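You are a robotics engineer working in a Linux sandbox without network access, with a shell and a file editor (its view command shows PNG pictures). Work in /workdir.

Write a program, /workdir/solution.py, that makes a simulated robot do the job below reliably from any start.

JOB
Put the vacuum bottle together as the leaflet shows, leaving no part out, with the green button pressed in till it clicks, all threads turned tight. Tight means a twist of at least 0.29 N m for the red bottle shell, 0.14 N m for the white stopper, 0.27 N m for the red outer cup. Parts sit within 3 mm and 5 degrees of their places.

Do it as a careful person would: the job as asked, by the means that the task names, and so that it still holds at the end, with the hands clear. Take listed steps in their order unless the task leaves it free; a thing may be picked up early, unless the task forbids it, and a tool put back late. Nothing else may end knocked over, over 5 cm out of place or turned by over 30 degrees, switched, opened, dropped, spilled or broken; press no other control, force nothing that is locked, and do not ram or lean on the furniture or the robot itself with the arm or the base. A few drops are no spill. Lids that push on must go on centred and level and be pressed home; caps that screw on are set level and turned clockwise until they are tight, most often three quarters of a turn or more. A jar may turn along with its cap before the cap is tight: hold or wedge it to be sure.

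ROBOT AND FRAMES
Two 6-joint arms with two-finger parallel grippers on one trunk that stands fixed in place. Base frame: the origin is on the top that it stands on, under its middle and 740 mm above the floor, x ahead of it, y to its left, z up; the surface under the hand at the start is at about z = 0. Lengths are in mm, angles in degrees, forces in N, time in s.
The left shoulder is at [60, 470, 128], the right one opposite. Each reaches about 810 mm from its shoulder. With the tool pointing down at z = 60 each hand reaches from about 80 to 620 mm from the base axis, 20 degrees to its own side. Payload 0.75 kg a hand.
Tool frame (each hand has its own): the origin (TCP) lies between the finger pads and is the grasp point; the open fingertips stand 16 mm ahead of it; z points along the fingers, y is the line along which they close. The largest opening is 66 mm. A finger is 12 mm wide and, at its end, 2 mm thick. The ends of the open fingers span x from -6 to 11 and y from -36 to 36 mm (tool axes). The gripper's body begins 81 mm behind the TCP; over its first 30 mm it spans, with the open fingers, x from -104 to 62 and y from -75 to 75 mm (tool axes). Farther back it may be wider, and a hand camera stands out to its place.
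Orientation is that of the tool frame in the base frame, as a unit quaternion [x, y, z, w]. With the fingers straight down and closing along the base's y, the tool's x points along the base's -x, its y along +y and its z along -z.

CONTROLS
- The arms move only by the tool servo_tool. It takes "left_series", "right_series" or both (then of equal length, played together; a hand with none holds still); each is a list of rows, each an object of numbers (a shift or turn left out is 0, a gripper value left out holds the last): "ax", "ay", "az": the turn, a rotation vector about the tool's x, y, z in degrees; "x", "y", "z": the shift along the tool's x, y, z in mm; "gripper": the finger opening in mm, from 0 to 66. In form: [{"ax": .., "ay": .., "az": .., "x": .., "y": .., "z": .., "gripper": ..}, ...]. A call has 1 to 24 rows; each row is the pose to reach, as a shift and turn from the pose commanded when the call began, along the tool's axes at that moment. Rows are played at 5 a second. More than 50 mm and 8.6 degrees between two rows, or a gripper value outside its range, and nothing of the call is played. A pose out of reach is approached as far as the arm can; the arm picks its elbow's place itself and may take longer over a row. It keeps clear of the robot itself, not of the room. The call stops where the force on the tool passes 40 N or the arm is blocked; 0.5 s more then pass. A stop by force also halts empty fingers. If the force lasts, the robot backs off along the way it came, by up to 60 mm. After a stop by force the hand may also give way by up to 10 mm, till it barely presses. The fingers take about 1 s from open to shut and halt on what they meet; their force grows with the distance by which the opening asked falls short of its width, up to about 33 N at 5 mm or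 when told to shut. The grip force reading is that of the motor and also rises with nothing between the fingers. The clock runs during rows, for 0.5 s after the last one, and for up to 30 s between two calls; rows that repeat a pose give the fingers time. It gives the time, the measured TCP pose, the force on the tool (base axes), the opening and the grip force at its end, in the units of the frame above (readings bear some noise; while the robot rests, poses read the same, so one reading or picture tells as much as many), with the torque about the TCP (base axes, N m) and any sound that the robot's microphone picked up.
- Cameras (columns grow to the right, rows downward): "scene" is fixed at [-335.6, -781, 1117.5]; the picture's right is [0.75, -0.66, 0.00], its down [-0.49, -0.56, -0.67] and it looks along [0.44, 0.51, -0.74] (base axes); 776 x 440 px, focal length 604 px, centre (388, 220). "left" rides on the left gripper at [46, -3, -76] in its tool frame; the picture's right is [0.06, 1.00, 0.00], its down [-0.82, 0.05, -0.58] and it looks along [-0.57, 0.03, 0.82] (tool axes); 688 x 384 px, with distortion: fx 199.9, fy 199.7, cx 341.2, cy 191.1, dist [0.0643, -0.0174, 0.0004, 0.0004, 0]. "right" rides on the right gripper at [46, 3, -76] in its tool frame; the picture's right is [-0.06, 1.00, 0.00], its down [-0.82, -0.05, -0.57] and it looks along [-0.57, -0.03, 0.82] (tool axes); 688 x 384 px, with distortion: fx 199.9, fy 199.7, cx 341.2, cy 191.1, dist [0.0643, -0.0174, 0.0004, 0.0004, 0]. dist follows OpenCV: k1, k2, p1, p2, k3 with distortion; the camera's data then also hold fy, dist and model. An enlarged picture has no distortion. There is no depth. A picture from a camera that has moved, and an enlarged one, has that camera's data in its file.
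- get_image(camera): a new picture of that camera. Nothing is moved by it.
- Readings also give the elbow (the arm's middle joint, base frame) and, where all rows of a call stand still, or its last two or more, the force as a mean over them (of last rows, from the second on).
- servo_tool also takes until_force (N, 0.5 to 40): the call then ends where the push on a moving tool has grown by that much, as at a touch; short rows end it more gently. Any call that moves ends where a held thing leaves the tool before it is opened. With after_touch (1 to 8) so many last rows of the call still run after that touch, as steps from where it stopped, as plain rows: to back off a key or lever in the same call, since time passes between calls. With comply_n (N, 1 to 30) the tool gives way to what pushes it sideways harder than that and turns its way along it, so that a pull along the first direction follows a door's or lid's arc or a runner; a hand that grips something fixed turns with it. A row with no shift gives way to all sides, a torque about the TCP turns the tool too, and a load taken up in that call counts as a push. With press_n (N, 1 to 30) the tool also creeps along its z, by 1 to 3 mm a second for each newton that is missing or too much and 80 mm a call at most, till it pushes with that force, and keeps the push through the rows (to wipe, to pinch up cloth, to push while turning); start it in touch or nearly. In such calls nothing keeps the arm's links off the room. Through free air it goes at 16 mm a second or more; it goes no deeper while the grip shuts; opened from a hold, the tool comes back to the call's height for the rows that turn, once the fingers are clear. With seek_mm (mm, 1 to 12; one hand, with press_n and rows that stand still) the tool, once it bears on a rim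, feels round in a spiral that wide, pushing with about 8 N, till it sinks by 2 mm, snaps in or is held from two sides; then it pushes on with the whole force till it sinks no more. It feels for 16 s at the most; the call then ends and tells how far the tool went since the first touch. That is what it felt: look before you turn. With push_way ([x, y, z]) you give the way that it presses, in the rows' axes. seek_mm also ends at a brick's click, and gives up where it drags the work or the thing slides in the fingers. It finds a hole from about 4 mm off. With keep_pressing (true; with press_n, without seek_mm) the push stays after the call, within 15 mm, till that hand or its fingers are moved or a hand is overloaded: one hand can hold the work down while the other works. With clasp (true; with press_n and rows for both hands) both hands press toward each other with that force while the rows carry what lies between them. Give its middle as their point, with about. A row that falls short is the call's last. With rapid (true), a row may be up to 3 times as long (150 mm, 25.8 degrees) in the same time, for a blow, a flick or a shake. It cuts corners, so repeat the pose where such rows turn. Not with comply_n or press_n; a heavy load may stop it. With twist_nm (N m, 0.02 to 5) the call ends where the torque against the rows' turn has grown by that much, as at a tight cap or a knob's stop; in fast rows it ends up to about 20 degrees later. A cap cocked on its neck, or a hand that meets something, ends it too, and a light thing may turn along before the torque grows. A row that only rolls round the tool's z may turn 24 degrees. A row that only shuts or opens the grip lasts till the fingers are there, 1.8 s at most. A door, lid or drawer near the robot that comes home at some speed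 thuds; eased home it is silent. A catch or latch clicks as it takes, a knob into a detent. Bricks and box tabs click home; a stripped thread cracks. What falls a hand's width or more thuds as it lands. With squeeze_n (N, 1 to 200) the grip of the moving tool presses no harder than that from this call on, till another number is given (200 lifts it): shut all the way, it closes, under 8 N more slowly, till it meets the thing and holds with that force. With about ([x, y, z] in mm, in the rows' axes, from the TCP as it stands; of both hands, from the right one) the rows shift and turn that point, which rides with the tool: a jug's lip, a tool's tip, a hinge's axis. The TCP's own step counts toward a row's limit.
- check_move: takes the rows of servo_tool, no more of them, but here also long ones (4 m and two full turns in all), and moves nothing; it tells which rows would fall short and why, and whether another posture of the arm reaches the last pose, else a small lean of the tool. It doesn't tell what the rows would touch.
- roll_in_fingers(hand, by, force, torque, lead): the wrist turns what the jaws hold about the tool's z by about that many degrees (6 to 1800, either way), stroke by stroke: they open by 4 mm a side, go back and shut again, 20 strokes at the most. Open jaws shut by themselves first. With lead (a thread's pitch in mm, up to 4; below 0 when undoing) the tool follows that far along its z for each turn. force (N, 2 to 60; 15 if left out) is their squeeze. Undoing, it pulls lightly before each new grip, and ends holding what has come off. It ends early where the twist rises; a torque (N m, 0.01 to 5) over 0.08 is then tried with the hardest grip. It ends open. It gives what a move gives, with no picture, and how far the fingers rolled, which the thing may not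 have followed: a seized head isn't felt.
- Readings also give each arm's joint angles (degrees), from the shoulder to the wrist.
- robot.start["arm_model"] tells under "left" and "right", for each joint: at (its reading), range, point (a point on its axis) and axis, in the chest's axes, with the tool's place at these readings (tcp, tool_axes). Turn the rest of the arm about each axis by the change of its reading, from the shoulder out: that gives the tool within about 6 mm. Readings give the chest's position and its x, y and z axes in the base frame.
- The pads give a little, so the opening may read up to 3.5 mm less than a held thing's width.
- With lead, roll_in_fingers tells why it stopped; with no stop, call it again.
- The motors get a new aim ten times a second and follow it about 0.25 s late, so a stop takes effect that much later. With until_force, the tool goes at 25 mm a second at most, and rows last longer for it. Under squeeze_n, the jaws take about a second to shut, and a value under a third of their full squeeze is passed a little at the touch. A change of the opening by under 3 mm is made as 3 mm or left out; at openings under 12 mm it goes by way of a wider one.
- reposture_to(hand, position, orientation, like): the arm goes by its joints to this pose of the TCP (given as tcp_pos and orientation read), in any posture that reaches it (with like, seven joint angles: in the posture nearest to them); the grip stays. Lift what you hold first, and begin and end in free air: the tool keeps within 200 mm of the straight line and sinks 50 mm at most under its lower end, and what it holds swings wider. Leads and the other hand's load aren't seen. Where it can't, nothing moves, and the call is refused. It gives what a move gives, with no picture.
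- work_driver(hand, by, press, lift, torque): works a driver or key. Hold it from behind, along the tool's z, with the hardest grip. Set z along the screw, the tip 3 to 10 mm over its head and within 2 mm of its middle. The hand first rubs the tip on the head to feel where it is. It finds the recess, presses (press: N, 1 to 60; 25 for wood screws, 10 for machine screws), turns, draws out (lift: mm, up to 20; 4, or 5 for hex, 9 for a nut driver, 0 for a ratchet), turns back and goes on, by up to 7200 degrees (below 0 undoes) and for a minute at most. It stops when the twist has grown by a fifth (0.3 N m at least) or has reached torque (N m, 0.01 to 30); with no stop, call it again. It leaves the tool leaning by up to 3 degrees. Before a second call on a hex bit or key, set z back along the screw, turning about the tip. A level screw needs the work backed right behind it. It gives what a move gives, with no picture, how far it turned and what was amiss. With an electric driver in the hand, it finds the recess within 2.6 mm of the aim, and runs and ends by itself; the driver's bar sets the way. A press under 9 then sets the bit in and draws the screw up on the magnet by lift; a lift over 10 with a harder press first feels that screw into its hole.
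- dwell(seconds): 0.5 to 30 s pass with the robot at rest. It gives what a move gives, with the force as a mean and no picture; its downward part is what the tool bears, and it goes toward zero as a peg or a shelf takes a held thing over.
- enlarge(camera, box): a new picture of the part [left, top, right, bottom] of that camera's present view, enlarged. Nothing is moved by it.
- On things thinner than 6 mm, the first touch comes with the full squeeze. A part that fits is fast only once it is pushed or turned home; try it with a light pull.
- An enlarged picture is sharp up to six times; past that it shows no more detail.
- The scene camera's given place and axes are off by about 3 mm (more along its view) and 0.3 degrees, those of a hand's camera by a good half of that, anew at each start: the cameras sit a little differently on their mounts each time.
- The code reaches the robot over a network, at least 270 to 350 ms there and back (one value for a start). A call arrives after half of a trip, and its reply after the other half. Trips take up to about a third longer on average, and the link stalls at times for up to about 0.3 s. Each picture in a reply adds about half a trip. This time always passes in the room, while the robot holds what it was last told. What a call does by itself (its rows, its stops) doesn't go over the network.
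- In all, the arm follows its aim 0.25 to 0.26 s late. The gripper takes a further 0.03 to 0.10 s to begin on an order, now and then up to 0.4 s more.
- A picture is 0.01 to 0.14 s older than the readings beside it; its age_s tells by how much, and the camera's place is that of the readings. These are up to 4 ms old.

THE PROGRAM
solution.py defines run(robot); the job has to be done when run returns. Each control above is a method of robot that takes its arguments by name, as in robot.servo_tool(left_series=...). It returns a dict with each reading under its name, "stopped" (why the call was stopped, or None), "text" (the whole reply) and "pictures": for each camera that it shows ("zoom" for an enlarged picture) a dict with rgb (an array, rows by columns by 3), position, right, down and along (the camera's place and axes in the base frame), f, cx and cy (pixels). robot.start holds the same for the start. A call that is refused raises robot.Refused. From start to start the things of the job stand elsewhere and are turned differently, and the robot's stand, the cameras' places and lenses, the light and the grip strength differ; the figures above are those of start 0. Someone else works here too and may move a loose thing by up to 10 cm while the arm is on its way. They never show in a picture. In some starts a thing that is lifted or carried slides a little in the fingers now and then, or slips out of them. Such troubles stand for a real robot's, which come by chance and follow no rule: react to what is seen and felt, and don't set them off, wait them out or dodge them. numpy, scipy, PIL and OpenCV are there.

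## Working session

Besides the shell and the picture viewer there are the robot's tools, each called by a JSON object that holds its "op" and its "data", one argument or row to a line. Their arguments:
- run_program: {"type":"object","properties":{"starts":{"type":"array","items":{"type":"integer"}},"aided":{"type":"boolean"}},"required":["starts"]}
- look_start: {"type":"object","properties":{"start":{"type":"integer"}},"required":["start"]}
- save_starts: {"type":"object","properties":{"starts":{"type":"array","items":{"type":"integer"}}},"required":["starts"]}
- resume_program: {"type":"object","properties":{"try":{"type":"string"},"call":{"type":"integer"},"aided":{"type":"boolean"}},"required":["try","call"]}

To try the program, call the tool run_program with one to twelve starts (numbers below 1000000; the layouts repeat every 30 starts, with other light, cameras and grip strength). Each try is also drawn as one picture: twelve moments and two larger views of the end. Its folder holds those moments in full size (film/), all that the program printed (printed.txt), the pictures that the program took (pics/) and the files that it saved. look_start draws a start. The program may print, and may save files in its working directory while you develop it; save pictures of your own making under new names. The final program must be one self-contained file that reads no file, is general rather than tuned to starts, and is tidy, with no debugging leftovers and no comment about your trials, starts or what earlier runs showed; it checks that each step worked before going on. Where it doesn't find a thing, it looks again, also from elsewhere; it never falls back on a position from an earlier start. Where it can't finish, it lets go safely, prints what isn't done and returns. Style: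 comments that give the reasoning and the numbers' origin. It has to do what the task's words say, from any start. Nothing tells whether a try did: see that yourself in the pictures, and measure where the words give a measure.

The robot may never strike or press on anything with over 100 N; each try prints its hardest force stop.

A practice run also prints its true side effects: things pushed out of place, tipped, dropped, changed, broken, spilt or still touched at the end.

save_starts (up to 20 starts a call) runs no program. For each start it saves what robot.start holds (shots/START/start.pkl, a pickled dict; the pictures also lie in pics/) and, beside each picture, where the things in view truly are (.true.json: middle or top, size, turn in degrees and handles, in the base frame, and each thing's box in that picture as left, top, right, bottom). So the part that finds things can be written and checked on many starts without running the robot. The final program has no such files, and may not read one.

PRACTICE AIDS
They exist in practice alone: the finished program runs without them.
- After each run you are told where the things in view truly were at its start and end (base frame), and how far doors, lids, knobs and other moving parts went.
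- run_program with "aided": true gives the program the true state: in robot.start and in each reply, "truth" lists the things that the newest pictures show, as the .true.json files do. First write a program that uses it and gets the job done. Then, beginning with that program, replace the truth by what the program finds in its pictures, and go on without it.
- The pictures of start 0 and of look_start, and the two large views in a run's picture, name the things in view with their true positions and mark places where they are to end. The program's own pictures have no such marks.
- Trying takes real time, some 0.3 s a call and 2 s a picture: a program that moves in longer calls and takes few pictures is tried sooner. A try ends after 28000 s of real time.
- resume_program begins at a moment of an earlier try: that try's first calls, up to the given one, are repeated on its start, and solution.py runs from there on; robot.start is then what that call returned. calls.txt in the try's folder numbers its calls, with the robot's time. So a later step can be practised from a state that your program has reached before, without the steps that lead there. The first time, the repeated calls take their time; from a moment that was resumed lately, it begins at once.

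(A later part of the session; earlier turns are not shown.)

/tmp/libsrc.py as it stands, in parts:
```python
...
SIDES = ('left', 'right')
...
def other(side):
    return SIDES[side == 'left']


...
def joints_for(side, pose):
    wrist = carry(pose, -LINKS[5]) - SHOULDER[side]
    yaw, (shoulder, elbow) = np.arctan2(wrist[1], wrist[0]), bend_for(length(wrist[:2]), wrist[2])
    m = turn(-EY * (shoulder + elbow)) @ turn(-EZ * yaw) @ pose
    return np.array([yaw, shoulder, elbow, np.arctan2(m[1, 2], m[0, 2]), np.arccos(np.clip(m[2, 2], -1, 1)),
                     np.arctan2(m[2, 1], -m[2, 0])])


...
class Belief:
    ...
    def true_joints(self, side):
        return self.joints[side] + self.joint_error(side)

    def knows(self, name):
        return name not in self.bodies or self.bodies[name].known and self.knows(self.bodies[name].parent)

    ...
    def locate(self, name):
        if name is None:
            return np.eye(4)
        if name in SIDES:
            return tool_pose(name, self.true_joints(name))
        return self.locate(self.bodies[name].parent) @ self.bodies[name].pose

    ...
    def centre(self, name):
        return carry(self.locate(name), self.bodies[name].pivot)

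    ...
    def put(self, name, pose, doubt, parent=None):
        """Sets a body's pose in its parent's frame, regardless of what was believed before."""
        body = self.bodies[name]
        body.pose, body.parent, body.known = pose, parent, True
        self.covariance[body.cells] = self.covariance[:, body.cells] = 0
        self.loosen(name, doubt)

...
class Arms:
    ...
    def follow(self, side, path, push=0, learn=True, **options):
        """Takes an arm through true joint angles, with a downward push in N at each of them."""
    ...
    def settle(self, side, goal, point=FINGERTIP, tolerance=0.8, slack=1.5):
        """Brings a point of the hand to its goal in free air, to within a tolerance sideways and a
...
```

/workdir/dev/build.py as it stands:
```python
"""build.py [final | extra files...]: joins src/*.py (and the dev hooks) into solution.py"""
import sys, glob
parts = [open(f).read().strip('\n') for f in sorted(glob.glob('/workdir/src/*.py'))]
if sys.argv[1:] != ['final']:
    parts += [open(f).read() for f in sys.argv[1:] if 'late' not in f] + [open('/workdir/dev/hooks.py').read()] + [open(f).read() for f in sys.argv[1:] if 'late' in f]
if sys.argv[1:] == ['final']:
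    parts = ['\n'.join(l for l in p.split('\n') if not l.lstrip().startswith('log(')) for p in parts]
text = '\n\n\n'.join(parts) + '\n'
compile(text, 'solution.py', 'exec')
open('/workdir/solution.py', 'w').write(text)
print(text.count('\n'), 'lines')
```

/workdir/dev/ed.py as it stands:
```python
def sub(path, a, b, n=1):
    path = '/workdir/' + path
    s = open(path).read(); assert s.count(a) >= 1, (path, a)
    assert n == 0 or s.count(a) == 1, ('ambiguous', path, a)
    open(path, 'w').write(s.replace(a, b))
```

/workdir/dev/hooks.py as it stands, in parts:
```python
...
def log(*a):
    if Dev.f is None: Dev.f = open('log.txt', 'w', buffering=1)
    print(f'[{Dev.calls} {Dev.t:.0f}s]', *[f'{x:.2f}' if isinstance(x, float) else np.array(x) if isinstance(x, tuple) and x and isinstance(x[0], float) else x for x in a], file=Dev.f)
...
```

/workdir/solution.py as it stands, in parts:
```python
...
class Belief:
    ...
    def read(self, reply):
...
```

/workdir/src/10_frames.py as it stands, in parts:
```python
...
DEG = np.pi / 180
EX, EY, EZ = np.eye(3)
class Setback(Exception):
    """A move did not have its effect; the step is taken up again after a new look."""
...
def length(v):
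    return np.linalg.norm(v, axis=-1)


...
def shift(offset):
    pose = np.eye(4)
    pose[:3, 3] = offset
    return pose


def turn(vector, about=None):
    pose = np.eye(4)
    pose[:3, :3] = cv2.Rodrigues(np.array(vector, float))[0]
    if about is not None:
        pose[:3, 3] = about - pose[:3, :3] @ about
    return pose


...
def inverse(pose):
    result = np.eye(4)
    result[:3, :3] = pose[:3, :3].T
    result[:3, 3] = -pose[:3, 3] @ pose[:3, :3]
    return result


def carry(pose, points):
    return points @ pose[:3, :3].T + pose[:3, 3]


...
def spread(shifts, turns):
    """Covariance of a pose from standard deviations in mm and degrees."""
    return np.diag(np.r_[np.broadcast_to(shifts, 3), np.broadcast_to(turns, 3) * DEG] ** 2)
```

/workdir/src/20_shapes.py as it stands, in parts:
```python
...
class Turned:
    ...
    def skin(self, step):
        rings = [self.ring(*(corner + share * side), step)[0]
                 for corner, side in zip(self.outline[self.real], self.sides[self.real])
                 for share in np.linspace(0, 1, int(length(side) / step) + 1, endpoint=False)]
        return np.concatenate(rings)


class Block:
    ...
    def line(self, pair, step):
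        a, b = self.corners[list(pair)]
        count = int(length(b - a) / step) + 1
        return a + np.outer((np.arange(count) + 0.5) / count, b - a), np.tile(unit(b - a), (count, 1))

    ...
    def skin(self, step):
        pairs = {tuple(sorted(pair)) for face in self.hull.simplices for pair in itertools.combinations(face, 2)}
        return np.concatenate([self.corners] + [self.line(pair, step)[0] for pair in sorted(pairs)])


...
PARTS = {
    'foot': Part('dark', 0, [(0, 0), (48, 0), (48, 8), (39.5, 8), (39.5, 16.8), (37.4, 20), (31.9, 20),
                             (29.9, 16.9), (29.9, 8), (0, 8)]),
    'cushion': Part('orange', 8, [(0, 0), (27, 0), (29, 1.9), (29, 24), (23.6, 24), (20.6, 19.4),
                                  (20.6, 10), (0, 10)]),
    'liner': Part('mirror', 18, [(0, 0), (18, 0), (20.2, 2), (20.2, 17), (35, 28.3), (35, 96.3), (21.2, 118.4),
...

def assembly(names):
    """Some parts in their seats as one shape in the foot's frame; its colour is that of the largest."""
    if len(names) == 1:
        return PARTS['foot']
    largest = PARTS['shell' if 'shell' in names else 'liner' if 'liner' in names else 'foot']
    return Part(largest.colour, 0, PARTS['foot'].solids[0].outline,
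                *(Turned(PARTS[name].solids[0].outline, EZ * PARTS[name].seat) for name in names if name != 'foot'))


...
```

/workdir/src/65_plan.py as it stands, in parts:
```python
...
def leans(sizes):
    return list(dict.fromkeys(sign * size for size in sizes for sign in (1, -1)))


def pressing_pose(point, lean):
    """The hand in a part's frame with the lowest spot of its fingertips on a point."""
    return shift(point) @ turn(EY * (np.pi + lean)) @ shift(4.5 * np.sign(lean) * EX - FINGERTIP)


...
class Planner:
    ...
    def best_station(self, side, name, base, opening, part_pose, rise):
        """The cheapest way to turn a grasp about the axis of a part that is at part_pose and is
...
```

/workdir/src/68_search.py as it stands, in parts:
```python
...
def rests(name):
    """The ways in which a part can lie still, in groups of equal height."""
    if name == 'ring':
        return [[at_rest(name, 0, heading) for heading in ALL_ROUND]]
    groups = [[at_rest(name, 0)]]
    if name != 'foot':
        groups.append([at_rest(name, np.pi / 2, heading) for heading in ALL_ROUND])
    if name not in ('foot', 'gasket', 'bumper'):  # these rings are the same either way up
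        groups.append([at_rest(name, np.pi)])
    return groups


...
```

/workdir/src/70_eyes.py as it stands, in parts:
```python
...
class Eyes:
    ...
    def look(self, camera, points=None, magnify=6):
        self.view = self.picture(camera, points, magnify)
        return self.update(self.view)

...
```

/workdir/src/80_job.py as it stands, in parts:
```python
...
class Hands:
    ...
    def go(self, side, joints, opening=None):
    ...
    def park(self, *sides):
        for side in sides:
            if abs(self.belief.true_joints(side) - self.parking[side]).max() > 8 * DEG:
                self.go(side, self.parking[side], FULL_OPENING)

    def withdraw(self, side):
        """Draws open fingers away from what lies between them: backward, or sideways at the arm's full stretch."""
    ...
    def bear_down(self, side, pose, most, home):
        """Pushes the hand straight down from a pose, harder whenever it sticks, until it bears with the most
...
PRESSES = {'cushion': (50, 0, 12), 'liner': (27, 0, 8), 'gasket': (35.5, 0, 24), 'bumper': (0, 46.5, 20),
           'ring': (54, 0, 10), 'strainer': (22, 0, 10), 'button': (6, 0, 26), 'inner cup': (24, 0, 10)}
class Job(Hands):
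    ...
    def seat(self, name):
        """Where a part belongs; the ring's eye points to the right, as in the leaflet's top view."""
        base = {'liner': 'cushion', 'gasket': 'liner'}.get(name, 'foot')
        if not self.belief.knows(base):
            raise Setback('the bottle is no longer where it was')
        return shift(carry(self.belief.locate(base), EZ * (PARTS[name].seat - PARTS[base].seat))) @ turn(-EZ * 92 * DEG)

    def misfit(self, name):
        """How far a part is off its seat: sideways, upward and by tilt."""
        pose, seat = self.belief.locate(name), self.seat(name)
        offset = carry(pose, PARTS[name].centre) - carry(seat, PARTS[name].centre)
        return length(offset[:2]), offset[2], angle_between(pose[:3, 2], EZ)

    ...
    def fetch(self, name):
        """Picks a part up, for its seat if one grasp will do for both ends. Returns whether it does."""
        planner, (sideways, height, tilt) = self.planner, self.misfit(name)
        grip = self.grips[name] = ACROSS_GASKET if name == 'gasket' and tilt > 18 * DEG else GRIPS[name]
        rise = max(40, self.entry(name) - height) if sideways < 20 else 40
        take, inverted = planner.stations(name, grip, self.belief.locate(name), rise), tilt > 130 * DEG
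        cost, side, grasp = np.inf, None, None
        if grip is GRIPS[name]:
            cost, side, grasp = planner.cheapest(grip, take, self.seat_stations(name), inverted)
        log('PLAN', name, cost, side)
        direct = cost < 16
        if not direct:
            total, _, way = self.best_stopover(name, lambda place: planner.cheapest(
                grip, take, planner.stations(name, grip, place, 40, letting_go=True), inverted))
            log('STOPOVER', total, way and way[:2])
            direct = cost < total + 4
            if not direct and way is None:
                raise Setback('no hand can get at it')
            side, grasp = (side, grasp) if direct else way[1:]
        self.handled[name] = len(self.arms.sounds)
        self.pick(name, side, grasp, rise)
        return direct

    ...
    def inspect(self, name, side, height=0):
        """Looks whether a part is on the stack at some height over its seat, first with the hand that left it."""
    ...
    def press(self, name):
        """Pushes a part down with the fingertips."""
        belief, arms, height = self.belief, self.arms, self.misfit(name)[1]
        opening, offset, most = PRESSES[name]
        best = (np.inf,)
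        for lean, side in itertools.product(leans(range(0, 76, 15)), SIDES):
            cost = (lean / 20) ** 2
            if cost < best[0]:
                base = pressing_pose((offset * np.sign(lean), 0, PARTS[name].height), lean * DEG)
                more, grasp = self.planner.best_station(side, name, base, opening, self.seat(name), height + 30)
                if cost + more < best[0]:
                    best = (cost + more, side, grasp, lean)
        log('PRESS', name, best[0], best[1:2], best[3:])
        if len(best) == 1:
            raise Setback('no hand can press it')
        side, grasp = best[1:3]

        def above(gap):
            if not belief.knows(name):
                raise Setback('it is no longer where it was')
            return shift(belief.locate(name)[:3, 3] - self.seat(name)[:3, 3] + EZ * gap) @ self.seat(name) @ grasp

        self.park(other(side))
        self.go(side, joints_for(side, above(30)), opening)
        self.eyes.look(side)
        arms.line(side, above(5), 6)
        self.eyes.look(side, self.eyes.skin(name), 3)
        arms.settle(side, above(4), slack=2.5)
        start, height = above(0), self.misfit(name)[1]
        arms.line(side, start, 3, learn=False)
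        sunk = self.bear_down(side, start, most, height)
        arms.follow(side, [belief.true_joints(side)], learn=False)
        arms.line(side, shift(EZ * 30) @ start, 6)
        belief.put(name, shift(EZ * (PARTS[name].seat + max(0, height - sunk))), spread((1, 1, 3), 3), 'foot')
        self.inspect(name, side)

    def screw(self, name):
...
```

```bash
cd /workdir && cat > /tmp/e1.py <<'EOF'
import sys; sys.path.insert(0,'dev')
from ed import sub
sub('src/80_job.py','''        opening, offset, most = PRESSES[name]
        best = (np.inf,)
        for lean, side in itertools.product(leans(range(0, 76, 15)), SIDES):
            cost = (lean / 20) ** 2
            if cost < best[0]:
                base = pressing_pose((offset * np.sign(lean), 0, PARTS[name].height), lean * DEG)
                more, grasp = self.planner.best_station(side, name, base, opening, self.seat(name), height + 30)
                if cost + more < best[0]:
                    best = (cost + more, side, grasp, lean)
        log('PRESS', name, best[0], best[1:2], best[3:])
        if len(best) == 1:
            raise Setback('no hand can press it')
        side, grasp = best[1:3]

        def above(gap):
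            if not belief.knows(name):
                raise Setback('it is no longer where it was')
            return shift(belief.locate(name)[:3, 3] - self.seat(name)[:3, 3] + EZ * gap) @ self.seat(name) @ grasp

        self.park(other(side))
        self.go(side, joints_for(side, above(30)), opening)
        self.eyes.look(side)
        arms.line(side, above(5), 6)
        self.eyes.look(side, self.eyes.skin(name), 3)
        arms.settle(side, above(4), slack=2.5)
        start, height = above(0), self.misfit(name)[1]
        arms.line(side, start, 3, learn=False)
        sunk = self.bear_down(side, start, most, height)
        arms.follow(side, [belief.true_joints(side)], learn=False)
        arms.line(side, shift(EZ * 30) @ start, 6)
        belief.put(name, shift(EZ * (PARTS[name].seat + max(0, height - sunk))), spread((1, 1, 3), 3), 'foot')
        self.inspect(name, side)
''','''        (opening, offset, most), part = PRESSES[name], PARTS[name]

        def base(lean):
            return pressing_pose((offset * np.sign(lean), 0, part.height), lean * DEG)

        best = (np.inf,)
        for lean, side in itertools.product(leans(range(0, 76, 15)), SIDES):
            cost = (lean / 20) ** 2
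            if cost < best[0]:
                more, grasp = self.planner.best_station(side, name, base(lean), opening, self.seat(name), height + 30)
                if cost + more < best[0]:
                    best = (cost + more, side, grasp, lean)
        log('PRESS', name, best[0], best[1:2], best[3:])
        if len(best) == 1:
            raise Setback('no hand can press it')
        side, grasp, lean = best[1:]

        def above(gap):  # its highest spot
            if not belief.knows(name):
                raise Setback('it is no longer where it was')
            gap += part.radius * np.sin(self.misfit(name)[2])
            return shift(belief.centre(name) - carry(self.seat(name), part.centre) + EZ * gap) @ self.seat(name) @ grasp

        self.park(other(side))
        self.go(side, joints_for(side, above(30)), opening)
        self.eyes.look(side)
        arms.line(side, above(6), 6)
        if name == 'gasket':  # it tips under leaning fingertips, and is best levelled by a finger on its high side
            grasp = grasp @ inverse(base(lean)) @ base(0)
            arms.line(side, above(6), 6)
            self.eyes.look(side, self.eyes.skin(name), 3)
            closing, slope = above(6)[:2, 1], belief.locate(name)[:2, 2]
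            if length(slope) > 4 * DEG:
                turns = np.arctan2(*slope[::-1]) - np.arctan2(*closing[::-1]) + np.pi * np.arange(-2, 3)
                grasp = turn(EZ * min(turns, key=lambda angle: abs(belief.true_joints(side)[5] - angle))) @ grasp
                arms.line(side, above(6), 6)
        self.eyes.look(side, self.eyes.skin(name), 3)
        arms.settle(side, above(4), slack=2.5)
        start = above(0)
        height = (start - self.seat(name) @ grasp)[2, 3]
        arms.line(side, start, 3, learn=False)
        sunk = self.bear_down(side, start, most, height)
        arms.follow(side, [belief.true_joints(side)], learn=False)
        arms.grip(side, opening + 12)  # fingers that slid off a ring would lift it, and all that it sticks to
        arms.line(side, shift(EZ * 15) @ start, 6)
        belief.put(name, shift(EZ * (part.seat + max(0, height - sunk))), spread((1, 1, 3), 3), 'foot')
        self.withdraw(side)
        self.inspect(name, side)
''')
sub('src/80_job.py','''        planner, (sideways, height, tilt) = self.planner, self.misfit(name)
        grip =''','''        if name in REVERSIBLE and self.belief.locate(name)[2, 2] < 0:
            self.belief.bodies[name].pose = self.belief.bodies[name].pose @ turn(EX * np.pi, PARTS[name].centre)
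        planner, (sideways, height, tilt) = self.planner, self.misfit(name)
        grip =''')
sub('src/68_search.py','''    if name not in ('foot', 'gasket', 'bumper'):  # these rings are the same either way up
''','''    if name != 'foot' and name not in REVERSIBLE:
''')
sub('src/20_shapes.py','''

def assembly(names):''','''REVERSIBLE = ('gasket', 'bumper')  # the same either way up


def assembly(names):''')
EOF
python3 /tmp/e1.py && sed -n '/^def turn/,/^def /p' src/10_frames.py && cat dev/late_x1.py dev/resume.py && ls runs/030_start61/ck_* runs/030_start73/ck_gasket* && grep -n STEP runs/030_start61/log.txt runs/030_start73/log.txt | head -30
```

```text
def turn(vector, about=None):
    pose = np.eye(4)
    pose[:3, :3] = cv2.Rodrigues(np.array(vector, float))[0]
    if about is not None:
        pose[:3, 3] = about - pose[:3, :3] @ about
    return pose


def swing(a, b, about=None):
STOP_AT = 'shell'
def experiment(job):
    if isinstance(job.handled, set): job.handled = dict.fromkeys(job.handled, 0); job.efforts = dict.fromkeys(PARTS, 0)
    job.parking = {side: job.planner.aside(side) for side in SIDES}
    old = Job.advance
    def advance(self, name):
        if name == STOP_AT: raise KeyboardInterrupt
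        return old(self, name)
    Job.advance = advance
    try: job.assemble()
    except KeyboardInterrupt: pass
    print(job.done)
"""resume.py RUN TAG: writes /tmp/late_resume.py with that checkpoint"""
import sys,glob,zlib,base64,pickle
n,_,s=sys.argv[1].partition('_');d=sorted(glob.glob(f'/workdir/runs/{int(n):03d}_start{s or "*"}'))[0]
raw=open(f'{d}/ck_{sys.argv[2]}.pkl','rb').read()
open('/tmp/late_resume.py','w').write('RESUME = %r\n'%base64.b64encode(zlib.compress(raw)).decode())
print(d,'call',pickle.loads(raw)['calls'])
runs/030_start61/ck_bumper1.pkl
runs/030_start61/ck_bumper2.pkl
runs/030_start61/ck_bumper3.pkl
runs/030_start61/ck_bumper4.pkl
runs/030_start61/ck_bumper5.pkl
runs/030_start61/ck_bumper6.pkl
runs/030_start61/ck_bumper7.pkl
runs/030_start61/ck_button1.pkl
runs/030_start61/ck_cushion1.pkl
runs/030_start61/ck_gasket1.pkl
runs/030_start61/ck_gasket2.pkl
runs/030_start61/ck_inner1.pkl
runs/030_start61/ck_liner1.pkl
runs/030_start61/ck_outer1.pkl
runs/030_start61/ck_outer2.pkl
runs/030_start61/ck_ring1.pkl
runs/030_start61/ck_shell1.pkl
runs/030_start61/ck_shell2.pkl
runs/030_start61/ck_shell3.pkl
runs/030_start61/ck_shell4.pkl
runs/030_start61/ck_stopper1.pkl
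runs/030_start61/ck_strainer1.pkl
runs/030_start73/ck_gasket1.pkl
runs/030_start73/ck_gasket2.pkl
runs/030_start61/log.txt:2:[1 0s] STEP cushion 1 
runs/030_start61/log.txt:323:[82 159s] STEP liner 1 
runs/030_start61/log.txt:527:[136 238s] STEP gasket 1 
runs/030_start61/log.txt:740:[192 335s] STEP gasket 2 
runs/030_start61/log.txt:803:[210 365s] STEP shell 1 
runs/030_start61/log.txt:1118:[313 517s] STEP shell 2 
runs/030_start61/log.txt:1246:[352 580s] STEP shell 3 
runs/030_start61/log.txt:1416:[397 661s] STEP shell 4 
runs/030_start61/log.txt:1727:[512 876s] STEP bumper 1 
runs/030_start61/log.txt:1948:[581 1012s] STEP bumper 2 
runs/030_start61/log.txt:2027:[609 1067s] STEP bumper 3 
runs/030_start61/log.txt:2103:[634 1119s] STEP bumper 4 
runs/030_start61/log.txt:2178:[658 1169s] STEP bumper 5 
runs/030_start61/log.txt:2254:[683 1220s] STEP bumper 6 
runs/030_start61/log.txt:2328:[706 1269s] STEP bumper 7 
runs/030_start61/log.txt:2402:[728 1312s] STEP ring 1 
runs/030_start61/log.txt:2536:[761 1370s] STEP strainer 1 
runs/030_start61/log.txt:2712:[808 1440s] STEP stopper 1 
runs/030_start61/log.txt:3026:[920 1655s] STEP button 1 
runs/030_start61/log.txt:3195:[961 1726s] STEP inner cup 1 
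runs/030_start61/log.txt:3346:[999 1790s] STEP outer cup 1 
runs/030_start61/log.txt:3413:[1021 1829s] STEP outer cup 2 
runs/030_start73/log.txt:2:[1 0s] STEP cushion 1 
runs/030_start73/log.txt:233:[57 131s] STEP cushion 2 
runs/030_start73/log.txt:380:[85 178s] STEP cushion 3 
runs/030_start73/log.txt:416:[97 206s] STEP cushion 4 
runs/030_start73/log.txt:625:[149 298s] STEP liner 1 
runs/030_start73/log.txt:804:[193 374s] STEP gasket 1 
runs/030_start73/log.txt:1036:[254 484s] STEP gasket 2 
runs/030_start73/log.txt:1107:[277 522s] STEP shell 1 
```

```bash
cd /workdir && python3 dev/build.py && python3 -c "import ast;ast.parse(open('solution.py').read())" && python3 -m pyflakes solution.py 2>/dev/null | head
wc -l solution.py
```

```text
2444 lines
2444 solution.py
```

{"op": "run_program", "data": {
  "starts": [63,64,66,69,71,74,75,76,77,78,80,81],
  "aided": true
}}

```text
start 63: the program ran to its end; ended at 1696 s after 1006 calls; force stops 0; side effects: none; picture: runs/036_start63/film.png
truly, at the start (base frame, mm): orange cushion middle [208.0, 172.0, 20.0], turned -132.0 degrees; bottle liner middle [435.0, -149.0, 81.0], turned 131.0 degrees; white gasket middle [206.0, -398.0, 14.0], turned 68.0 degrees; grey bumper ring middle [394.0, -334.0, 23.0], turned -60.0 degrees; yellow carrying ring middle [416.0, 383.0, 12.0], turned -77.0 degrees; cream inner cup middle [485.0, -12.0, 30.0], turned -168.0 degrees; red bottle shell middle [401.0, 176.0, 51.0], turned -145.0 degrees; white stopper middle [159.0, 286.0, 18.0], turned -76.0 degrees; green pouring button middle [296.0, -299.0, 15.0], turned 163.0 degrees; red outer cup middle [540.0, -394.0, 41.0], turned -164.0 degrees; bottle foot middle [308.0, 10.0, 18.0], turned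 -90.0 degrees; bottle work board middle [363.0, 10.0, 10.0], turned -90.0 degrees; leaflet middle [662.0, 49.0, 133.0], turned -91.0 degrees
truly, at the end (base frame, mm): orange cushion middle [307.0, 14.0, 28.0], turned -172.0 degrees; bottle liner middle [307.0, 13.0, 98.0], turned 142.0 degrees; grey bumper ring middle [307.0, 14.0, 31.0], turned -23.0 degrees; yellow carrying ring middle [304.0, -2.0, 155.0], turned -97.0 degrees; cream inner cup middle [307.0, 13.0, 198.0], turned -176.0 degrees; red bottle shell middle [307.0, 14.0, 102.0], turned 45.0 degrees; white stopper middle [307.0, 14.0, 192.0], turned 37.0 degrees; green pouring button middle [307.0, 14.0, 208.0], turned -172.0 degrees; red outer cup middle [307.0, 14.0, 192.0], turned -155.0 degrees; yellow teacloth middle [307.0, -554.0, 26.0], its own corners [[310.0, -523.0, 1.0], [400.0, -596.0, 1.0], [336.0, -497.0, 1.0], [192.0, -566.0, 1.0]], 17% lying open
The bottle is put together.

start 64: the program ran to its end; ended at 1413 s after 835 calls; force stops 0; side effects: none; picture: runs/036_start64/film.png
truly, at the start (base frame, mm): orange cushion middle [161.0, 147.0, 17.0], turned 65.0 degrees; bottle liner middle [367.0, 204.0, 81.0], turned 97.0 degrees; white gasket middle [187.0, -222.0, 14.0], turned -84.0 degrees; grey bumper ring middle [511.0, -264.0, 23.0], turned -87.0 degrees; yellow carrying ring middle [443.0, 396.0, 12.0], turned -134.0 degrees; tea strainer middle [459.0, 2.0, 30.0], turned 19.0 degrees; cream inner cup middle [369.0, -47.0, 30.0], turned -178.0 degrees; red bottle shell middle [493.0, 240.0, 51.0], turned 87.0 degrees; white stopper middle [197.0, 342.0, 23.0], turned -115.0 degrees; green pouring button middle [298.0, -325.0, 15.0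], turned -90.0 degrees; red outer cup middle [533.0, -383.0, 39.0], turned -108.0 degrees; bottle foot middle [308.0, 60.0, 18.0], turned -90.0 degrees; bottle work board middle [363.0, 60.0, 10.0], turned -90.0 degrees; leaflet middle [658.0, 94.0, 133.0], turned -90.0 degrees
truly, at the end (base frame, mm): orange cushion middle [310.0, 59.0, 28.0], turned -8.0 degrees; bottle liner middle [310.0, 58.0, 98.0], turned 76.0 degrees; grey bumper ring middle [310.0, 60.0, 31.0], turned -46.0 degrees; yellow carrying ring middle [307.0, 44.0, 155.0], turned -101.0 degrees; cream inner cup middle [311.0, 59.0, 198.0], turned 159.0 degrees; red bottle shell middle [310.0, 59.0, 102.0], turned 134.0 degrees; white stopper middle [310.0, 59.0, 192.0], turned -171.0 degrees; green pouring button middle [310.0, 59.0, 208.0], turned -42.0 degrees; red outer cup middle [310.0, 59.0, 191.0], turned -10.0 degrees; yellow teacloth middle [307.0, -504.0, 26.0], its own corners [[310.0, -473.0, 1.0], [400.0, -546.0, 1.0], [336.0, -447.0, 1.0], [192.0, -516.0, 1.0]], 17% lying open
The bottle is put together.

start 66: the program ran to its end; ended at 1454 s after 852 calls; force stops 0; side effects: none; picture: runs/036_start66/film.png
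truly, at the start (base frame, mm): orange cushion middle [213.0, -162.0, 20.0], turned -42.0 degrees; bottle liner middle [389.0, -156.0, 81.0], turned -78.0 degrees; white gasket middle [166.0, -264.0, 11.0], turned 80.0 degrees; grey bumper ring middle [527.0, -288.0, 23.0], turned 144.0 degrees; yellow carrying ring middle [324.0, 398.0, 12.0], turned 13.0 degrees; tea strainer middle [324.0, 110.0, 30.0], turned -35.0 degrees; cream inner cup middle [461.0, 7.0, 30.0], turned 28.0 degrees; red bottle shell middle [428.0, 228.0, 51.0], turned 141.0 degrees; white stopper middle [227.0, 321.0, 23.0], turned -147.0 degrees; green pouring button middle [291.0, -394.0, 15.0], turned -23.0 degrees; red outer cup middle [320.0, -253.0, 41.0], turned 3.0 degrees; bottle foot middle [308.0, 10.0, 18.0], turned -90.0 degrees; bottle work board middle [363.0, 10.0, 10.0], turned -90.0 degrees; leaflet middle [656.0, 10.0, 133.0], turned -90.0 degrees
truly, at the end (base frame, mm): bottle liner middle [306.0, 9.0, 98.0], turned -95.0 degrees; grey bumper ring middle [306.0, 9.0, 31.0], turned -151.0 degrees; yellow carrying ring middle [303.0, -6.0, 155.0], turned -104.0 degrees; tea strainer middle [307.0, 10.0, 176.0], turned -53.0 degrees; cream inner cup middle [306.0, 9.0, 198.0], turned -5.0 degrees; red bottle shell middle [306.0, 9.0, 102.0], turned 116.0 degrees; white stopper middle [306.0, 9.0, 191.0], turned -177.0 degrees; red outer cup middle [306.0, 9.0, 191.0], turned -19.0 degrees; yellow teacloth middle [307.0, -554.0, 26.0], its own corners [[311.0, -523.0, 1.0], [401.0, -596.0, 1.0], [336.0, -496.0, 1.0], [192.0, -566.0, 1.0]], 17% lying open
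ring: the arm was stopped on its way
ring: the hand was stopped
The bottle is put together.

start 69: the program ran to its end; ended at 1565 s after 869 calls; force stops 0; side effects: none; picture: runs/036_start69/film.png
truly, at the start (base frame, mm): orange cushion middle [197.0, -102.0, 20.0], turned 30.0 degrees; bottle liner middle [318.0, -210.0, 81.0], turned -90.0 degrees; white gasket middle [229.0, -410.0, 14.0], turned -56.0 degrees; grey bumper ring middle [477.0, -321.0, 23.0], turned -76.0 degrees; yellow carrying ring middle [335.0, 282.0, 12.0], turned 38.0 degrees; tea strainer middle [401.0, -32.0, 30.0], turned -70.0 degrees; cream inner cup middle [487.0, -153.0, 30.0], turned 57.0 degrees; red bottle shell middle [418.0, 125.0, 51.0], turned -99.0 degrees; white stopper middle [220.0, 262.0, 23.0], turned 96.0 degrees; green pouring button middle [294.0, -395.0, 15.0], turned 136.0 degrees; red outer cup middle [380.0, -448.0, 41.0], turned -106.0 degrees; bottle foot middle [308.0, -40.0, 18.0], turned -90.0 degrees; bottle work board middle [363.0, -40.0, 10.0], turned -90.0 degrees; leaflet middle [656.0, -40.0, 133.0], turned -90.0 degrees
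truly, at the end (base frame, mm): orange cushion middle [305.0, -43.0, 28.0], turned -33.0 degrees; bottle liner middle [305.0, -44.0, 98.0], turned -148.0 degrees; white gasket middle [305.0, -45.0, 156.0], turned 1.0 degrees; grey bumper ring middle [304.0, -44.0, 31.0], turned -31.0 degrees; yellow carrying ring middle [301.0, -58.0, 155.0], turned -106.0 degrees; tea strainer middle [306.0, -44.0, 176.0], turned -106.0 degrees; cream inner cup middle [305.0, -45.0, 198.0], turned 56.0 degrees; red bottle shell middle [305.0, -44.0, 102.0], turned -97.0 degrees; white stopper middle [305.0, -44.0, 192.0], turned 119.0 degrees; green pouring button middle [305.0, -44.0, 208.0], turned -152.0 degrees; red outer cup middle [305.0, -44.0, 191.0], turned -65.0 degrees; yellow teacloth middle [307.0, -604.0, 26.0], its own corners [[310.0, -573.0, 1.0], [400.0, -646.0, 1.0], [336.0, -547.0, 1.0], [192.0, -616.0, 1.0]], 17% lying open
shell: the fingers did not close on it
The bottle is put together.

start 71: the program ran to its end; ended at 1437 s after 816 calls; force stops 0; side effects: none; picture: runs/036_start71/film.png
truly, at the start (base frame, mm): orange cushion middle [251.0, 167.0, 20.0], turned -96.0 degrees; bottle liner middle [390.0, -116.0, 81.0], turned 105.0 degrees; white gasket middle [273.0, -261.0, 14.0], turned -15.0 degrees; grey bumper ring middle [397.0, -251.0, 23.0], turned 73.0 degrees; yellow carrying ring middle [485.0, 388.0, 12.0], turned 33.0 degrees; tea strainer middle [499.0, -113.0, 30.0], turned 104.0 degrees; cream inner cup middle [475.0, 29.0, 30.0], turned 107.0 degrees; red bottle shell middle [434.0, 194.0, 51.0], turned -21.0 degrees; white stopper middle [160.0, 328.0, 19.0], turned 60.0 degrees; green pouring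 button middle [276.0, -329.0, 15.0], turned -18.0 degrees; red outer cup middle [537.0, -344.0, 41.0], turned 115.0 degrees; bottle foot middle [308.0, 60.0, 18.0], turned -90.0 degrees; bottle work board middle [363.0, 60.0, 10.0], turned -90.0 degrees; leaflet middle [664.0, 75.0, 133.0], turned -90.0 degrees; yellow teacloth middle [307.0, -504.0, 26.0], its own corners [[310.0, -473.0, 1.0], [400.0, -546.0, 1.0], [336.0, -447.0, 1.0], [192.0, -516.0, 1.0]], 17% lying open
truly, at the end (base frame, mm): orange cushion middle [310.0, 61.0, 28.0], turned -112.0 degrees; bottle liner middle [311.0, 61.0, 98.0], turned 105.0 degrees; white gasket middle [311.0, 61.0, 155.0], turned 20.0 degrees; grey bumper ring middle [311.0, 62.0, 31.0], turned 121.0 degrees; yellow carrying ring middle [308.0, 46.0, 155.0], turned -99.0 degrees; cream inner cup middle [310.0, 61.0, 198.0], turned 86.0 degrees; red bottle shell middle [311.0, 61.0, 102.0], turned 29.0 degrees; green pouring button middle [311.0, 61.0, 208.0], turned 38.0 degrees; red outer cup middle [311.0, 61.0, 191.0], turned 120.0 degrees; yellow teacloth middle [307.0, -504.0, 26.0], its own corners [[310.0, -473.0, 1.0], [400.0, -546.0, 1.0], [336.0, -447.0, 1.0], [192.0, -516.0, 1.0]], 17% lying open
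The bottle is put together.

start 74: the program ran to its end; ended at 1475 s after 827 calls; force stops 0; side effects: none; picture: runs/036_start74/film.png
truly, at the start (base frame, mm): orange cushion middle [182.0, 19.0, 20.0], turned -12.0 degrees; bottle liner middle [318.0, -210.0, 81.0], turned -90.0 degrees; white gasket middle [207.0, -371.0, 14.0], turned 106.0 degrees; grey bumper ring middle [355.0, -324.0, 23.0], turned 13.0 degrees; yellow carrying ring middle [466.0, 341.0, 12.0], turned -154.0 degrees; tea strainer middle [397.0, -137.0, 30.0], turned 146.0 degrees; cream inner cup middle [420.0, 40.0, 30.0], turned 149.0 degrees; red bottle shell middle [395.0, 150.0, 51.0], turned 111.0 degrees; white stopper middle [190.0, 275.0, 23.0], turned 66.0 degrees; green pouring button middle [290.0, -476.0, 15.0], turned -107.0 degrees; red outer cup middle [470.0, -309.0, 41.0], turned -124.0 degrees; bottle foot middle [308.0, -40.0, 18.0], turned -90.0 degrees; bottle work board middle [363.0, -40.0, 10.0], turned -90.0 degrees; leaflet middle [656.0, -40.0, 133.0], turned -90.0 degrees
truly, at the end (base frame, mm): bottle liner middle [302.0, -55.0, 98.0], turned -79.0 degrees; grey bumper ring middle [302.0, -56.0, 31.0], turned 31.0 degrees; yellow carrying ring middle [297.0, -69.0, 155.0], turned -108.0 degrees; tea strainer middle [303.0, -55.0, 176.0], turned 89.0 degrees; cream inner cup middle [302.0, -56.0, 198.0], turned 169.0 degrees; red bottle shell middle [302.0, -55.0, 102.0], turned 101.0 degrees; white stopper middle [302.0, -55.0, 192.0], turned -176.0 degrees; red outer cup middle [302.0, -55.0, 192.0], turned -117.0 degrees; yellow teacloth middle [307.0, -604.0, 26.0], its own corners [[310.0, -573.0, 1.0], [400.0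, -646.0, 1.0], [336.0, -547.0, 1.0], [192.0, -616.0, 1.0]], 17% lying open
The bottle is put together.

start 75: the program ran to its end; ended at 1467 s after 848 calls; force stops 0; side effects: none; picture: runs/036_start75/film.png
truly, at the start (base frame, mm): orange cushion middle [126.0, 116.0, 12.0], turned 129.0 degrees; bottle liner middle [384.0, -113.0, 81.0], turned 60.0 degrees; white gasket middle [273.0, -347.0, 14.0], turned -126.0 degrees; grey bumper ring middle [424.0, -226.0, 23.0], turned 92.0 degrees; yellow carrying ring middle [390.0, 325.0, 12.0], turned 166.0 degrees; tea strainer middle [486.0, 7.0, 30.0], turned 32.0 degrees; cream inner cup middle [456.0, 154.0, 30.0], turned 13.0 degrees; red bottle shell middle [362.0, 154.0, 51.0], turned -79.0 degrees; white stopper middle [243.0, 380.0, 23.0], turned 117.0 degrees; green pouring button middle [294.0, -261.0, 15.0], turned -27.0 degrees; red outer cup middle [358.0, -335.0, 41.0], turned -38.0 degrees; bottle foot middle [308.0, 10.0, 18.0], turned -90.0 degrees; bottle work board middle [363.0, 10.0, 10.0], turned -90.0 degrees; leaflet middle [656.0, 10.0, 133.0], turned -90.0 degrees
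truly, at the end (base frame, mm): bottle liner middle [311.0, 13.0, 98.0], turned 152.0 degrees; grey bumper ring middle [312.0, 14.0, 31.0], turned 132.0 degrees; yellow carrying ring middle [304.0, 1.0, 155.0], turned -121.0 degrees; tea strainer middle [312.0, 14.0, 176.0], turned 18.0 degrees; cream inner cup middle [312.0, 14.0, 198.0], turned -35.0 degrees; red bottle shell middle [311.0, 14.0, 102.0], turned 110.0 degrees; white stopper middle [311.0, 14.0, 192.0], turned 22.0 degrees; red outer cup middle [311.0, 14.0, 191.0], turned -81.0 degrees; yellow teacloth middle [307.0, -554.0, 26.0], its own corners [[310.0, -523.0, 1.0], [400.0, -596.0, 1.0], [336.0, -497.0, 1.0], [192.0, -566.0, 1.0]], 17% lying open
bumper: it is not seen on the bottle
The bottle is put together.

start 76: the program ran to its end; ended at 1519 s after 855 calls; force stops 0; side effects: none; picture: runs/036_start76/film.png
truly, at the start (base frame, mm): orange cushion middle [217.0, 126.0, 20.0], turned 140.0 degrees; bottle liner middle [409.0, -167.0, 81.0], turned -17.0 degrees; grey bumper ring middle [523.0, -279.0, 23.0], turned 84.0 degrees; yellow carrying ring middle [380.0, 390.0, 12.0], turned -108.0 degrees; tea strainer middle [506.0, 10.0, 30.0], turned 77.0 degrees; cream inner cup middle [494.0, 127.0, 30.0], turned 130.0 degrees; red bottle shell middle [369.0, 211.0, 51.0], turned -168.0 degrees; white stopper middle [253.0, 329.0, 23.0], turned 97.0 degrees; red outer cup middle [384.0, -351.0, 41.0], turned -141.0 degrees; bottle foot middle [308.0, 10.0, 18.0], turned -90.0 degrees; bottle work board middle [363.0, 10.0, 10.0], turned -90.0 degrees; leaflet middle [656.0, 10.0, 133.0], turned -90.0 degrees
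truly, at the end (base frame, mm): bottle liner middle [314.0, 11.0, 98.0], turned -23.0 degrees; grey bumper ring middle [314.0, 12.0, 31.0], turned 127.0 degrees; yellow carrying ring middle [313.0, -4.0, 155.0], turned -91.0 degrees; cream inner cup middle [313.0, 11.0, 198.0], turned 111.0 degrees; red bottle shell middle [314.0, 11.0, 102.0], turned 106.0 degrees; white stopper middle [314.0, 11.0, 192.0], turned 68.0 degrees; red outer cup middle [314.0, 11.0, 192.0], turned -87.0 degrees
inner cup: it lies otherwise than was thought
The bottle is put together.

start 77: the program ran to its end; ended at 1336 s after 762 calls; force stops 0; side effects: none; picture: runs/036_start77/film.png
truly, at the start (base frame, mm): orange cushion middle [258.0, 71.0, 20.0], turned -111.0 degrees; bottle liner middle [318.0, -210.0, 81.0], turned -90.0 degrees; white gasket middle [81.0, -314.0, 6.0], turned -128.0 degrees; grey bumper ring middle [542.0, -400.0, 23.0], turned -155.0 degrees; yellow carrying ring middle [372.0, 383.0, 12.0], turned 132.0 degrees; tea strainer middle [423.0, -165.0, 30.0], turned -179.0 degrees; cream inner cup middle [490.0, -238.0, 30.0], turned 18.0 degrees; red bottle shell middle [370.0, 127.0, 51.0], turned -170.0 degrees; white stopper middle [165.0, 279.0, 19.0], turned -112.0 degrees; green pouring button middle [301.0, -281.0, 15.0], turned -177.0 degrees; red outer cup middle [411.0, -454.0, 41.0], turned 106.0 degrees; bottle foot middle [308.0, -40.0, 18.0], turned -90.0 degrees; bottle work board middle [363.0, -40.0, 10.0], turned -90.0 degrees; leaflet middle [658.0, -40.0, 133.0], turned -90.0 degrees
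truly, at the end (base frame, mm): orange cushion middle [304.0, -46.0, 28.0], turned -113.0 degrees; bottle liner middle [304.0, -46.0, 98.0], turned -74.0 degrees; grey bumper ring middle [305.0, -46.0, 31.0], turned -121.0 degrees; yellow carrying ring middle [301.0, -61.0, 155.0], turned -103.0 degrees; tea strainer middle [304.0, -46.0, 176.0], turned -174.0 degrees; cream inner cup middle [305.0, -45.0, 198.0], turned 23.0 degrees; red bottle shell middle [304.0, -46.0, 102.0], turned -87.0 degrees; red outer cup middle [304.0, -46.0, 192.0], turned 140.0 degrees; yellow teacloth middle [307.0, -604.0, 26.0], its own corners [[310.0, -573.0, 1.0], [400.0, -646.0, 1.0], [336.0, -547.0, 1.0], [192.0, -616.0, 1.0]], 17% lying open
The bottle is put together.

start 78: the program ran to its end; ended at 10 s after 6 calls; force stops 0; side effects: none; picture: runs/036_start78/film.png
truly, at the start (base frame, mm): orange cushion middle [154.0, -42.0, 16.0], turned 165.0 degrees; bottle liner middle [318.0, -160.0, 81.0], turned -90.0 degrees; white gasket middle [208.0, -405.0, 14.0], turned -44.0 degrees; grey bumper ring middle [464.0, -211.0, 23.0], turned 153.0 degrees; yellow carrying ring middle [389.0, 372.0, 12.0], turned -49.0 degrees; tea strainer middle [480.0, 1.0, 30.0], turned 102.0 degrees; cream inner cup middle [416.0, 116.0, 30.0], turned 65.0 degrees; red bottle shell middle [295.0, 142.0, 51.0], turned -119.0 degrees; white stopper middle [235.0, 362.0, 23.0], turned -27.0 degrees; green pouring button middle [304.0, -415.0, 15.0], turned -65.0 degrees; red outer cup middle [445.0, -363.0, 41.0], turned -45.0 degrees; bottle foot middle [308.0, 10.0, 18.0], turned -90.0 degrees; bottle work board middle [363.0, 10.0, 10.0], turned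 -90.0 degrees; leaflet middle [662.0, -5.0, 133.0], turned -90.0 degrees
truly, at the end (base frame, mm): orange cushion middle [154.0, -42.0, 16.0], turned 165.0 degrees; bottle liner middle [318.0, -160.0, 81.0], turned -90.0 degrees; white gasket middle [208.0, -405.0, 14.0], turned -44.0 degrees; grey bumper ring middle [464.0, -211.0, 23.0], turned 153.0 degrees; yellow carrying ring middle [389.0, 372.0, 12.0], turned -49.0 degrees; tea strainer middle [480.0, 1.0, 30.0], turned 102.0 degrees; cream inner cup middle [416.0, 116.0, 30.0], turned 65.0 degrees; red bottle shell middle [295.0, 142.0, 51.0], turned -119.0 degrees; white stopper middle [235.0, 362.0, 23.0], turned -27.0 degrees; green pouring button middle [304.0, -415.0, 15.0], turned -65.0 degrees; red outer cup middle [445.0, -363.0, 41.0], turned -45.0 degrees; yellow teacloth middle [307.0, -554.0, 26.0], its own corners [[310.0, -523.0, 1.0], [400.0, -596.0, 1.0], [336.0, -497.0, 1.0], [192.0, -566.0, 1.0]], 17% lying open
the board was not found
Not done: cushion, liner, gasket, shell, bumper, ring, strainer, stopper, button, inner cup, outer cup

start 80: the program ran to its end; ended at 1531 s after 846 calls; force stops 0; side effects: none; picture: runs/036_start80/film.png
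truly, at the start (base frame, mm): orange cushion middle [209.0, 183.0, 20.0], turned 168.0 degrees; bottle liner middle [318.0, -110.0, 81.0], turned -90.0 degrees; white gasket middle [193.0, -189.0, 14.0], turned -23.0 degrees; grey bumper ring middle [462.0, -208.0, 23.0], turned -2.0 degrees; yellow carrying ring middle [337.0, 387.0, 12.0], turned -36.0 degrees; tea strainer middle [432.0, 49.0, 30.0], turned -85.0 degrees; cream inner cup middle [354.0, 164.0, 30.0], turned -64.0 degrees; red bottle shell middle [454.0, 183.0, 51.0], turned 143.0 degrees; white stopper middle [170.0, 329.0, 20.0], turned -46.0 degrees; green pouring button middle [296.0, -383.0, 15.0], turned -96.0 degrees; red outer cup middle [452.0, -346.0, 41.0], turned 125.0 degrees; bottle foot middle [308.0, 60.0, 18.0], turned -90.0 degrees; bottle work board middle [363.0, 60.0, 10.0], turned -90.0 degrees; leaflet middle [661.0, 8.0, 133.0], turned -91.0 degrees
truly, at the end (base frame, mm): orange cushion middle [313.0, 58.0, 28.0], turned 62.0 degrees; bottle liner middle [313.0, 59.0, 98.0], turned -117.0 degrees; grey bumper ring middle [312.0, 58.0, 31.0], turned 57.0 degrees; yellow carrying ring middle [308.0, 45.0, 155.0], turned -105.0 degrees; tea strainer middle [313.0, 60.0, 176.0], turned -28.0 degrees; cream inner cup middle [312.0, 59.0, 198.0], turned -75.0 degrees; red bottle shell middle [312.0, 59.0, 102.0], turned 119.0 degrees; red outer cup middle [312.0, 59.0, 191.0], turned 126.0 degrees; yellow teacloth middle [307.0, -504.0, 26.0], its own corners [[310.0, -473.0, 1.0], [400.0, -546.0, 1.0], [336.0, -447.0, 1.0], [192.0, -516.0, 1.0]], 17% lying open
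shell: it does not go down to its seat
stopper: the arm was stopped on its way
The bottle is put together.

start 81: the program ran to its end; ended at 1044 s after 544 calls; force stops 0; side effects: none; picture: runs/036_start81/film.png
truly, at the start (base frame, mm): orange cushion middle [160.0, 34.0, 17.0], turned -74.0 degrees; bottle liner middle [457.0, -254.0, 81.0], turned 160.0 degrees; grey bumper ring middle [317.0, -425.0, 23.0], turned 87.0 degrees; yellow carrying ring middle [395.0, 366.0, 12.0], turned 71.0 degrees; tea strainer middle [319.0, 45.0, 30.0], turned 166.0 degrees; cream inner cup middle [462.0, -81.0, 30.0], turned 107.0 degrees; red bottle shell middle [370.0, 139.0, 51.0], turned 1.0 degrees; white stopper middle [163.0, 270.0, 19.0], turned -31.0 degrees; green pouring button middle [299.0, -322.0, 15.0], turned 4.0 degrees; red outer cup middle [560.0, -374.0, 38.0], turned 34.0 degrees; bottle foot middle [308.0, -40.0, 18.0], turned -90.0 degrees; bottle work board middle [363.0, -40.0, 10.0], turned -90.0 degrees; leaflet middle [656.0, -40.0, 133.0], turned -90.0 degrees
truly, at the end (base frame, mm): bottle liner middle [308.0, -42.0, 98.0], turned -177.0 degrees; grey bumper ring middle [307.0, -42.0, 31.0], turned 137.0 degrees; yellow carrying ring middle [307.0, -57.0, 155.0], turned -92.0 degrees; tea strainer middle [308.0, -42.0, 176.0], turned 165.0 degrees; cream inner cup middle [462.0, -81.0, 30.0], turned 107.0 degrees; red bottle shell middle [308.0, -42.0, 102.0], turned 153.0 degrees; white stopper middle [212.0, 271.0, 23.0], turned -129.0 degrees; green pouring button middle [299.0, -322.0, 15.0], turned 4.0 degrees; red outer cup middle [560.0, -374.0, 38.0], turned 34.0 degrees
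shell: the hand was stopped
stopper: the hand was stopped
stopper: it lies otherwise than was thought
stopper: it lies otherwise than was thought
stopper: it lies otherwise than was thought
stopper: it lies otherwise than was thought
stopper: it lies otherwise than was thought
stopper: it lies otherwise than was thought
stopper: it lies otherwise than was thought
Not done: stopper, button, inner cup, outer cup
```

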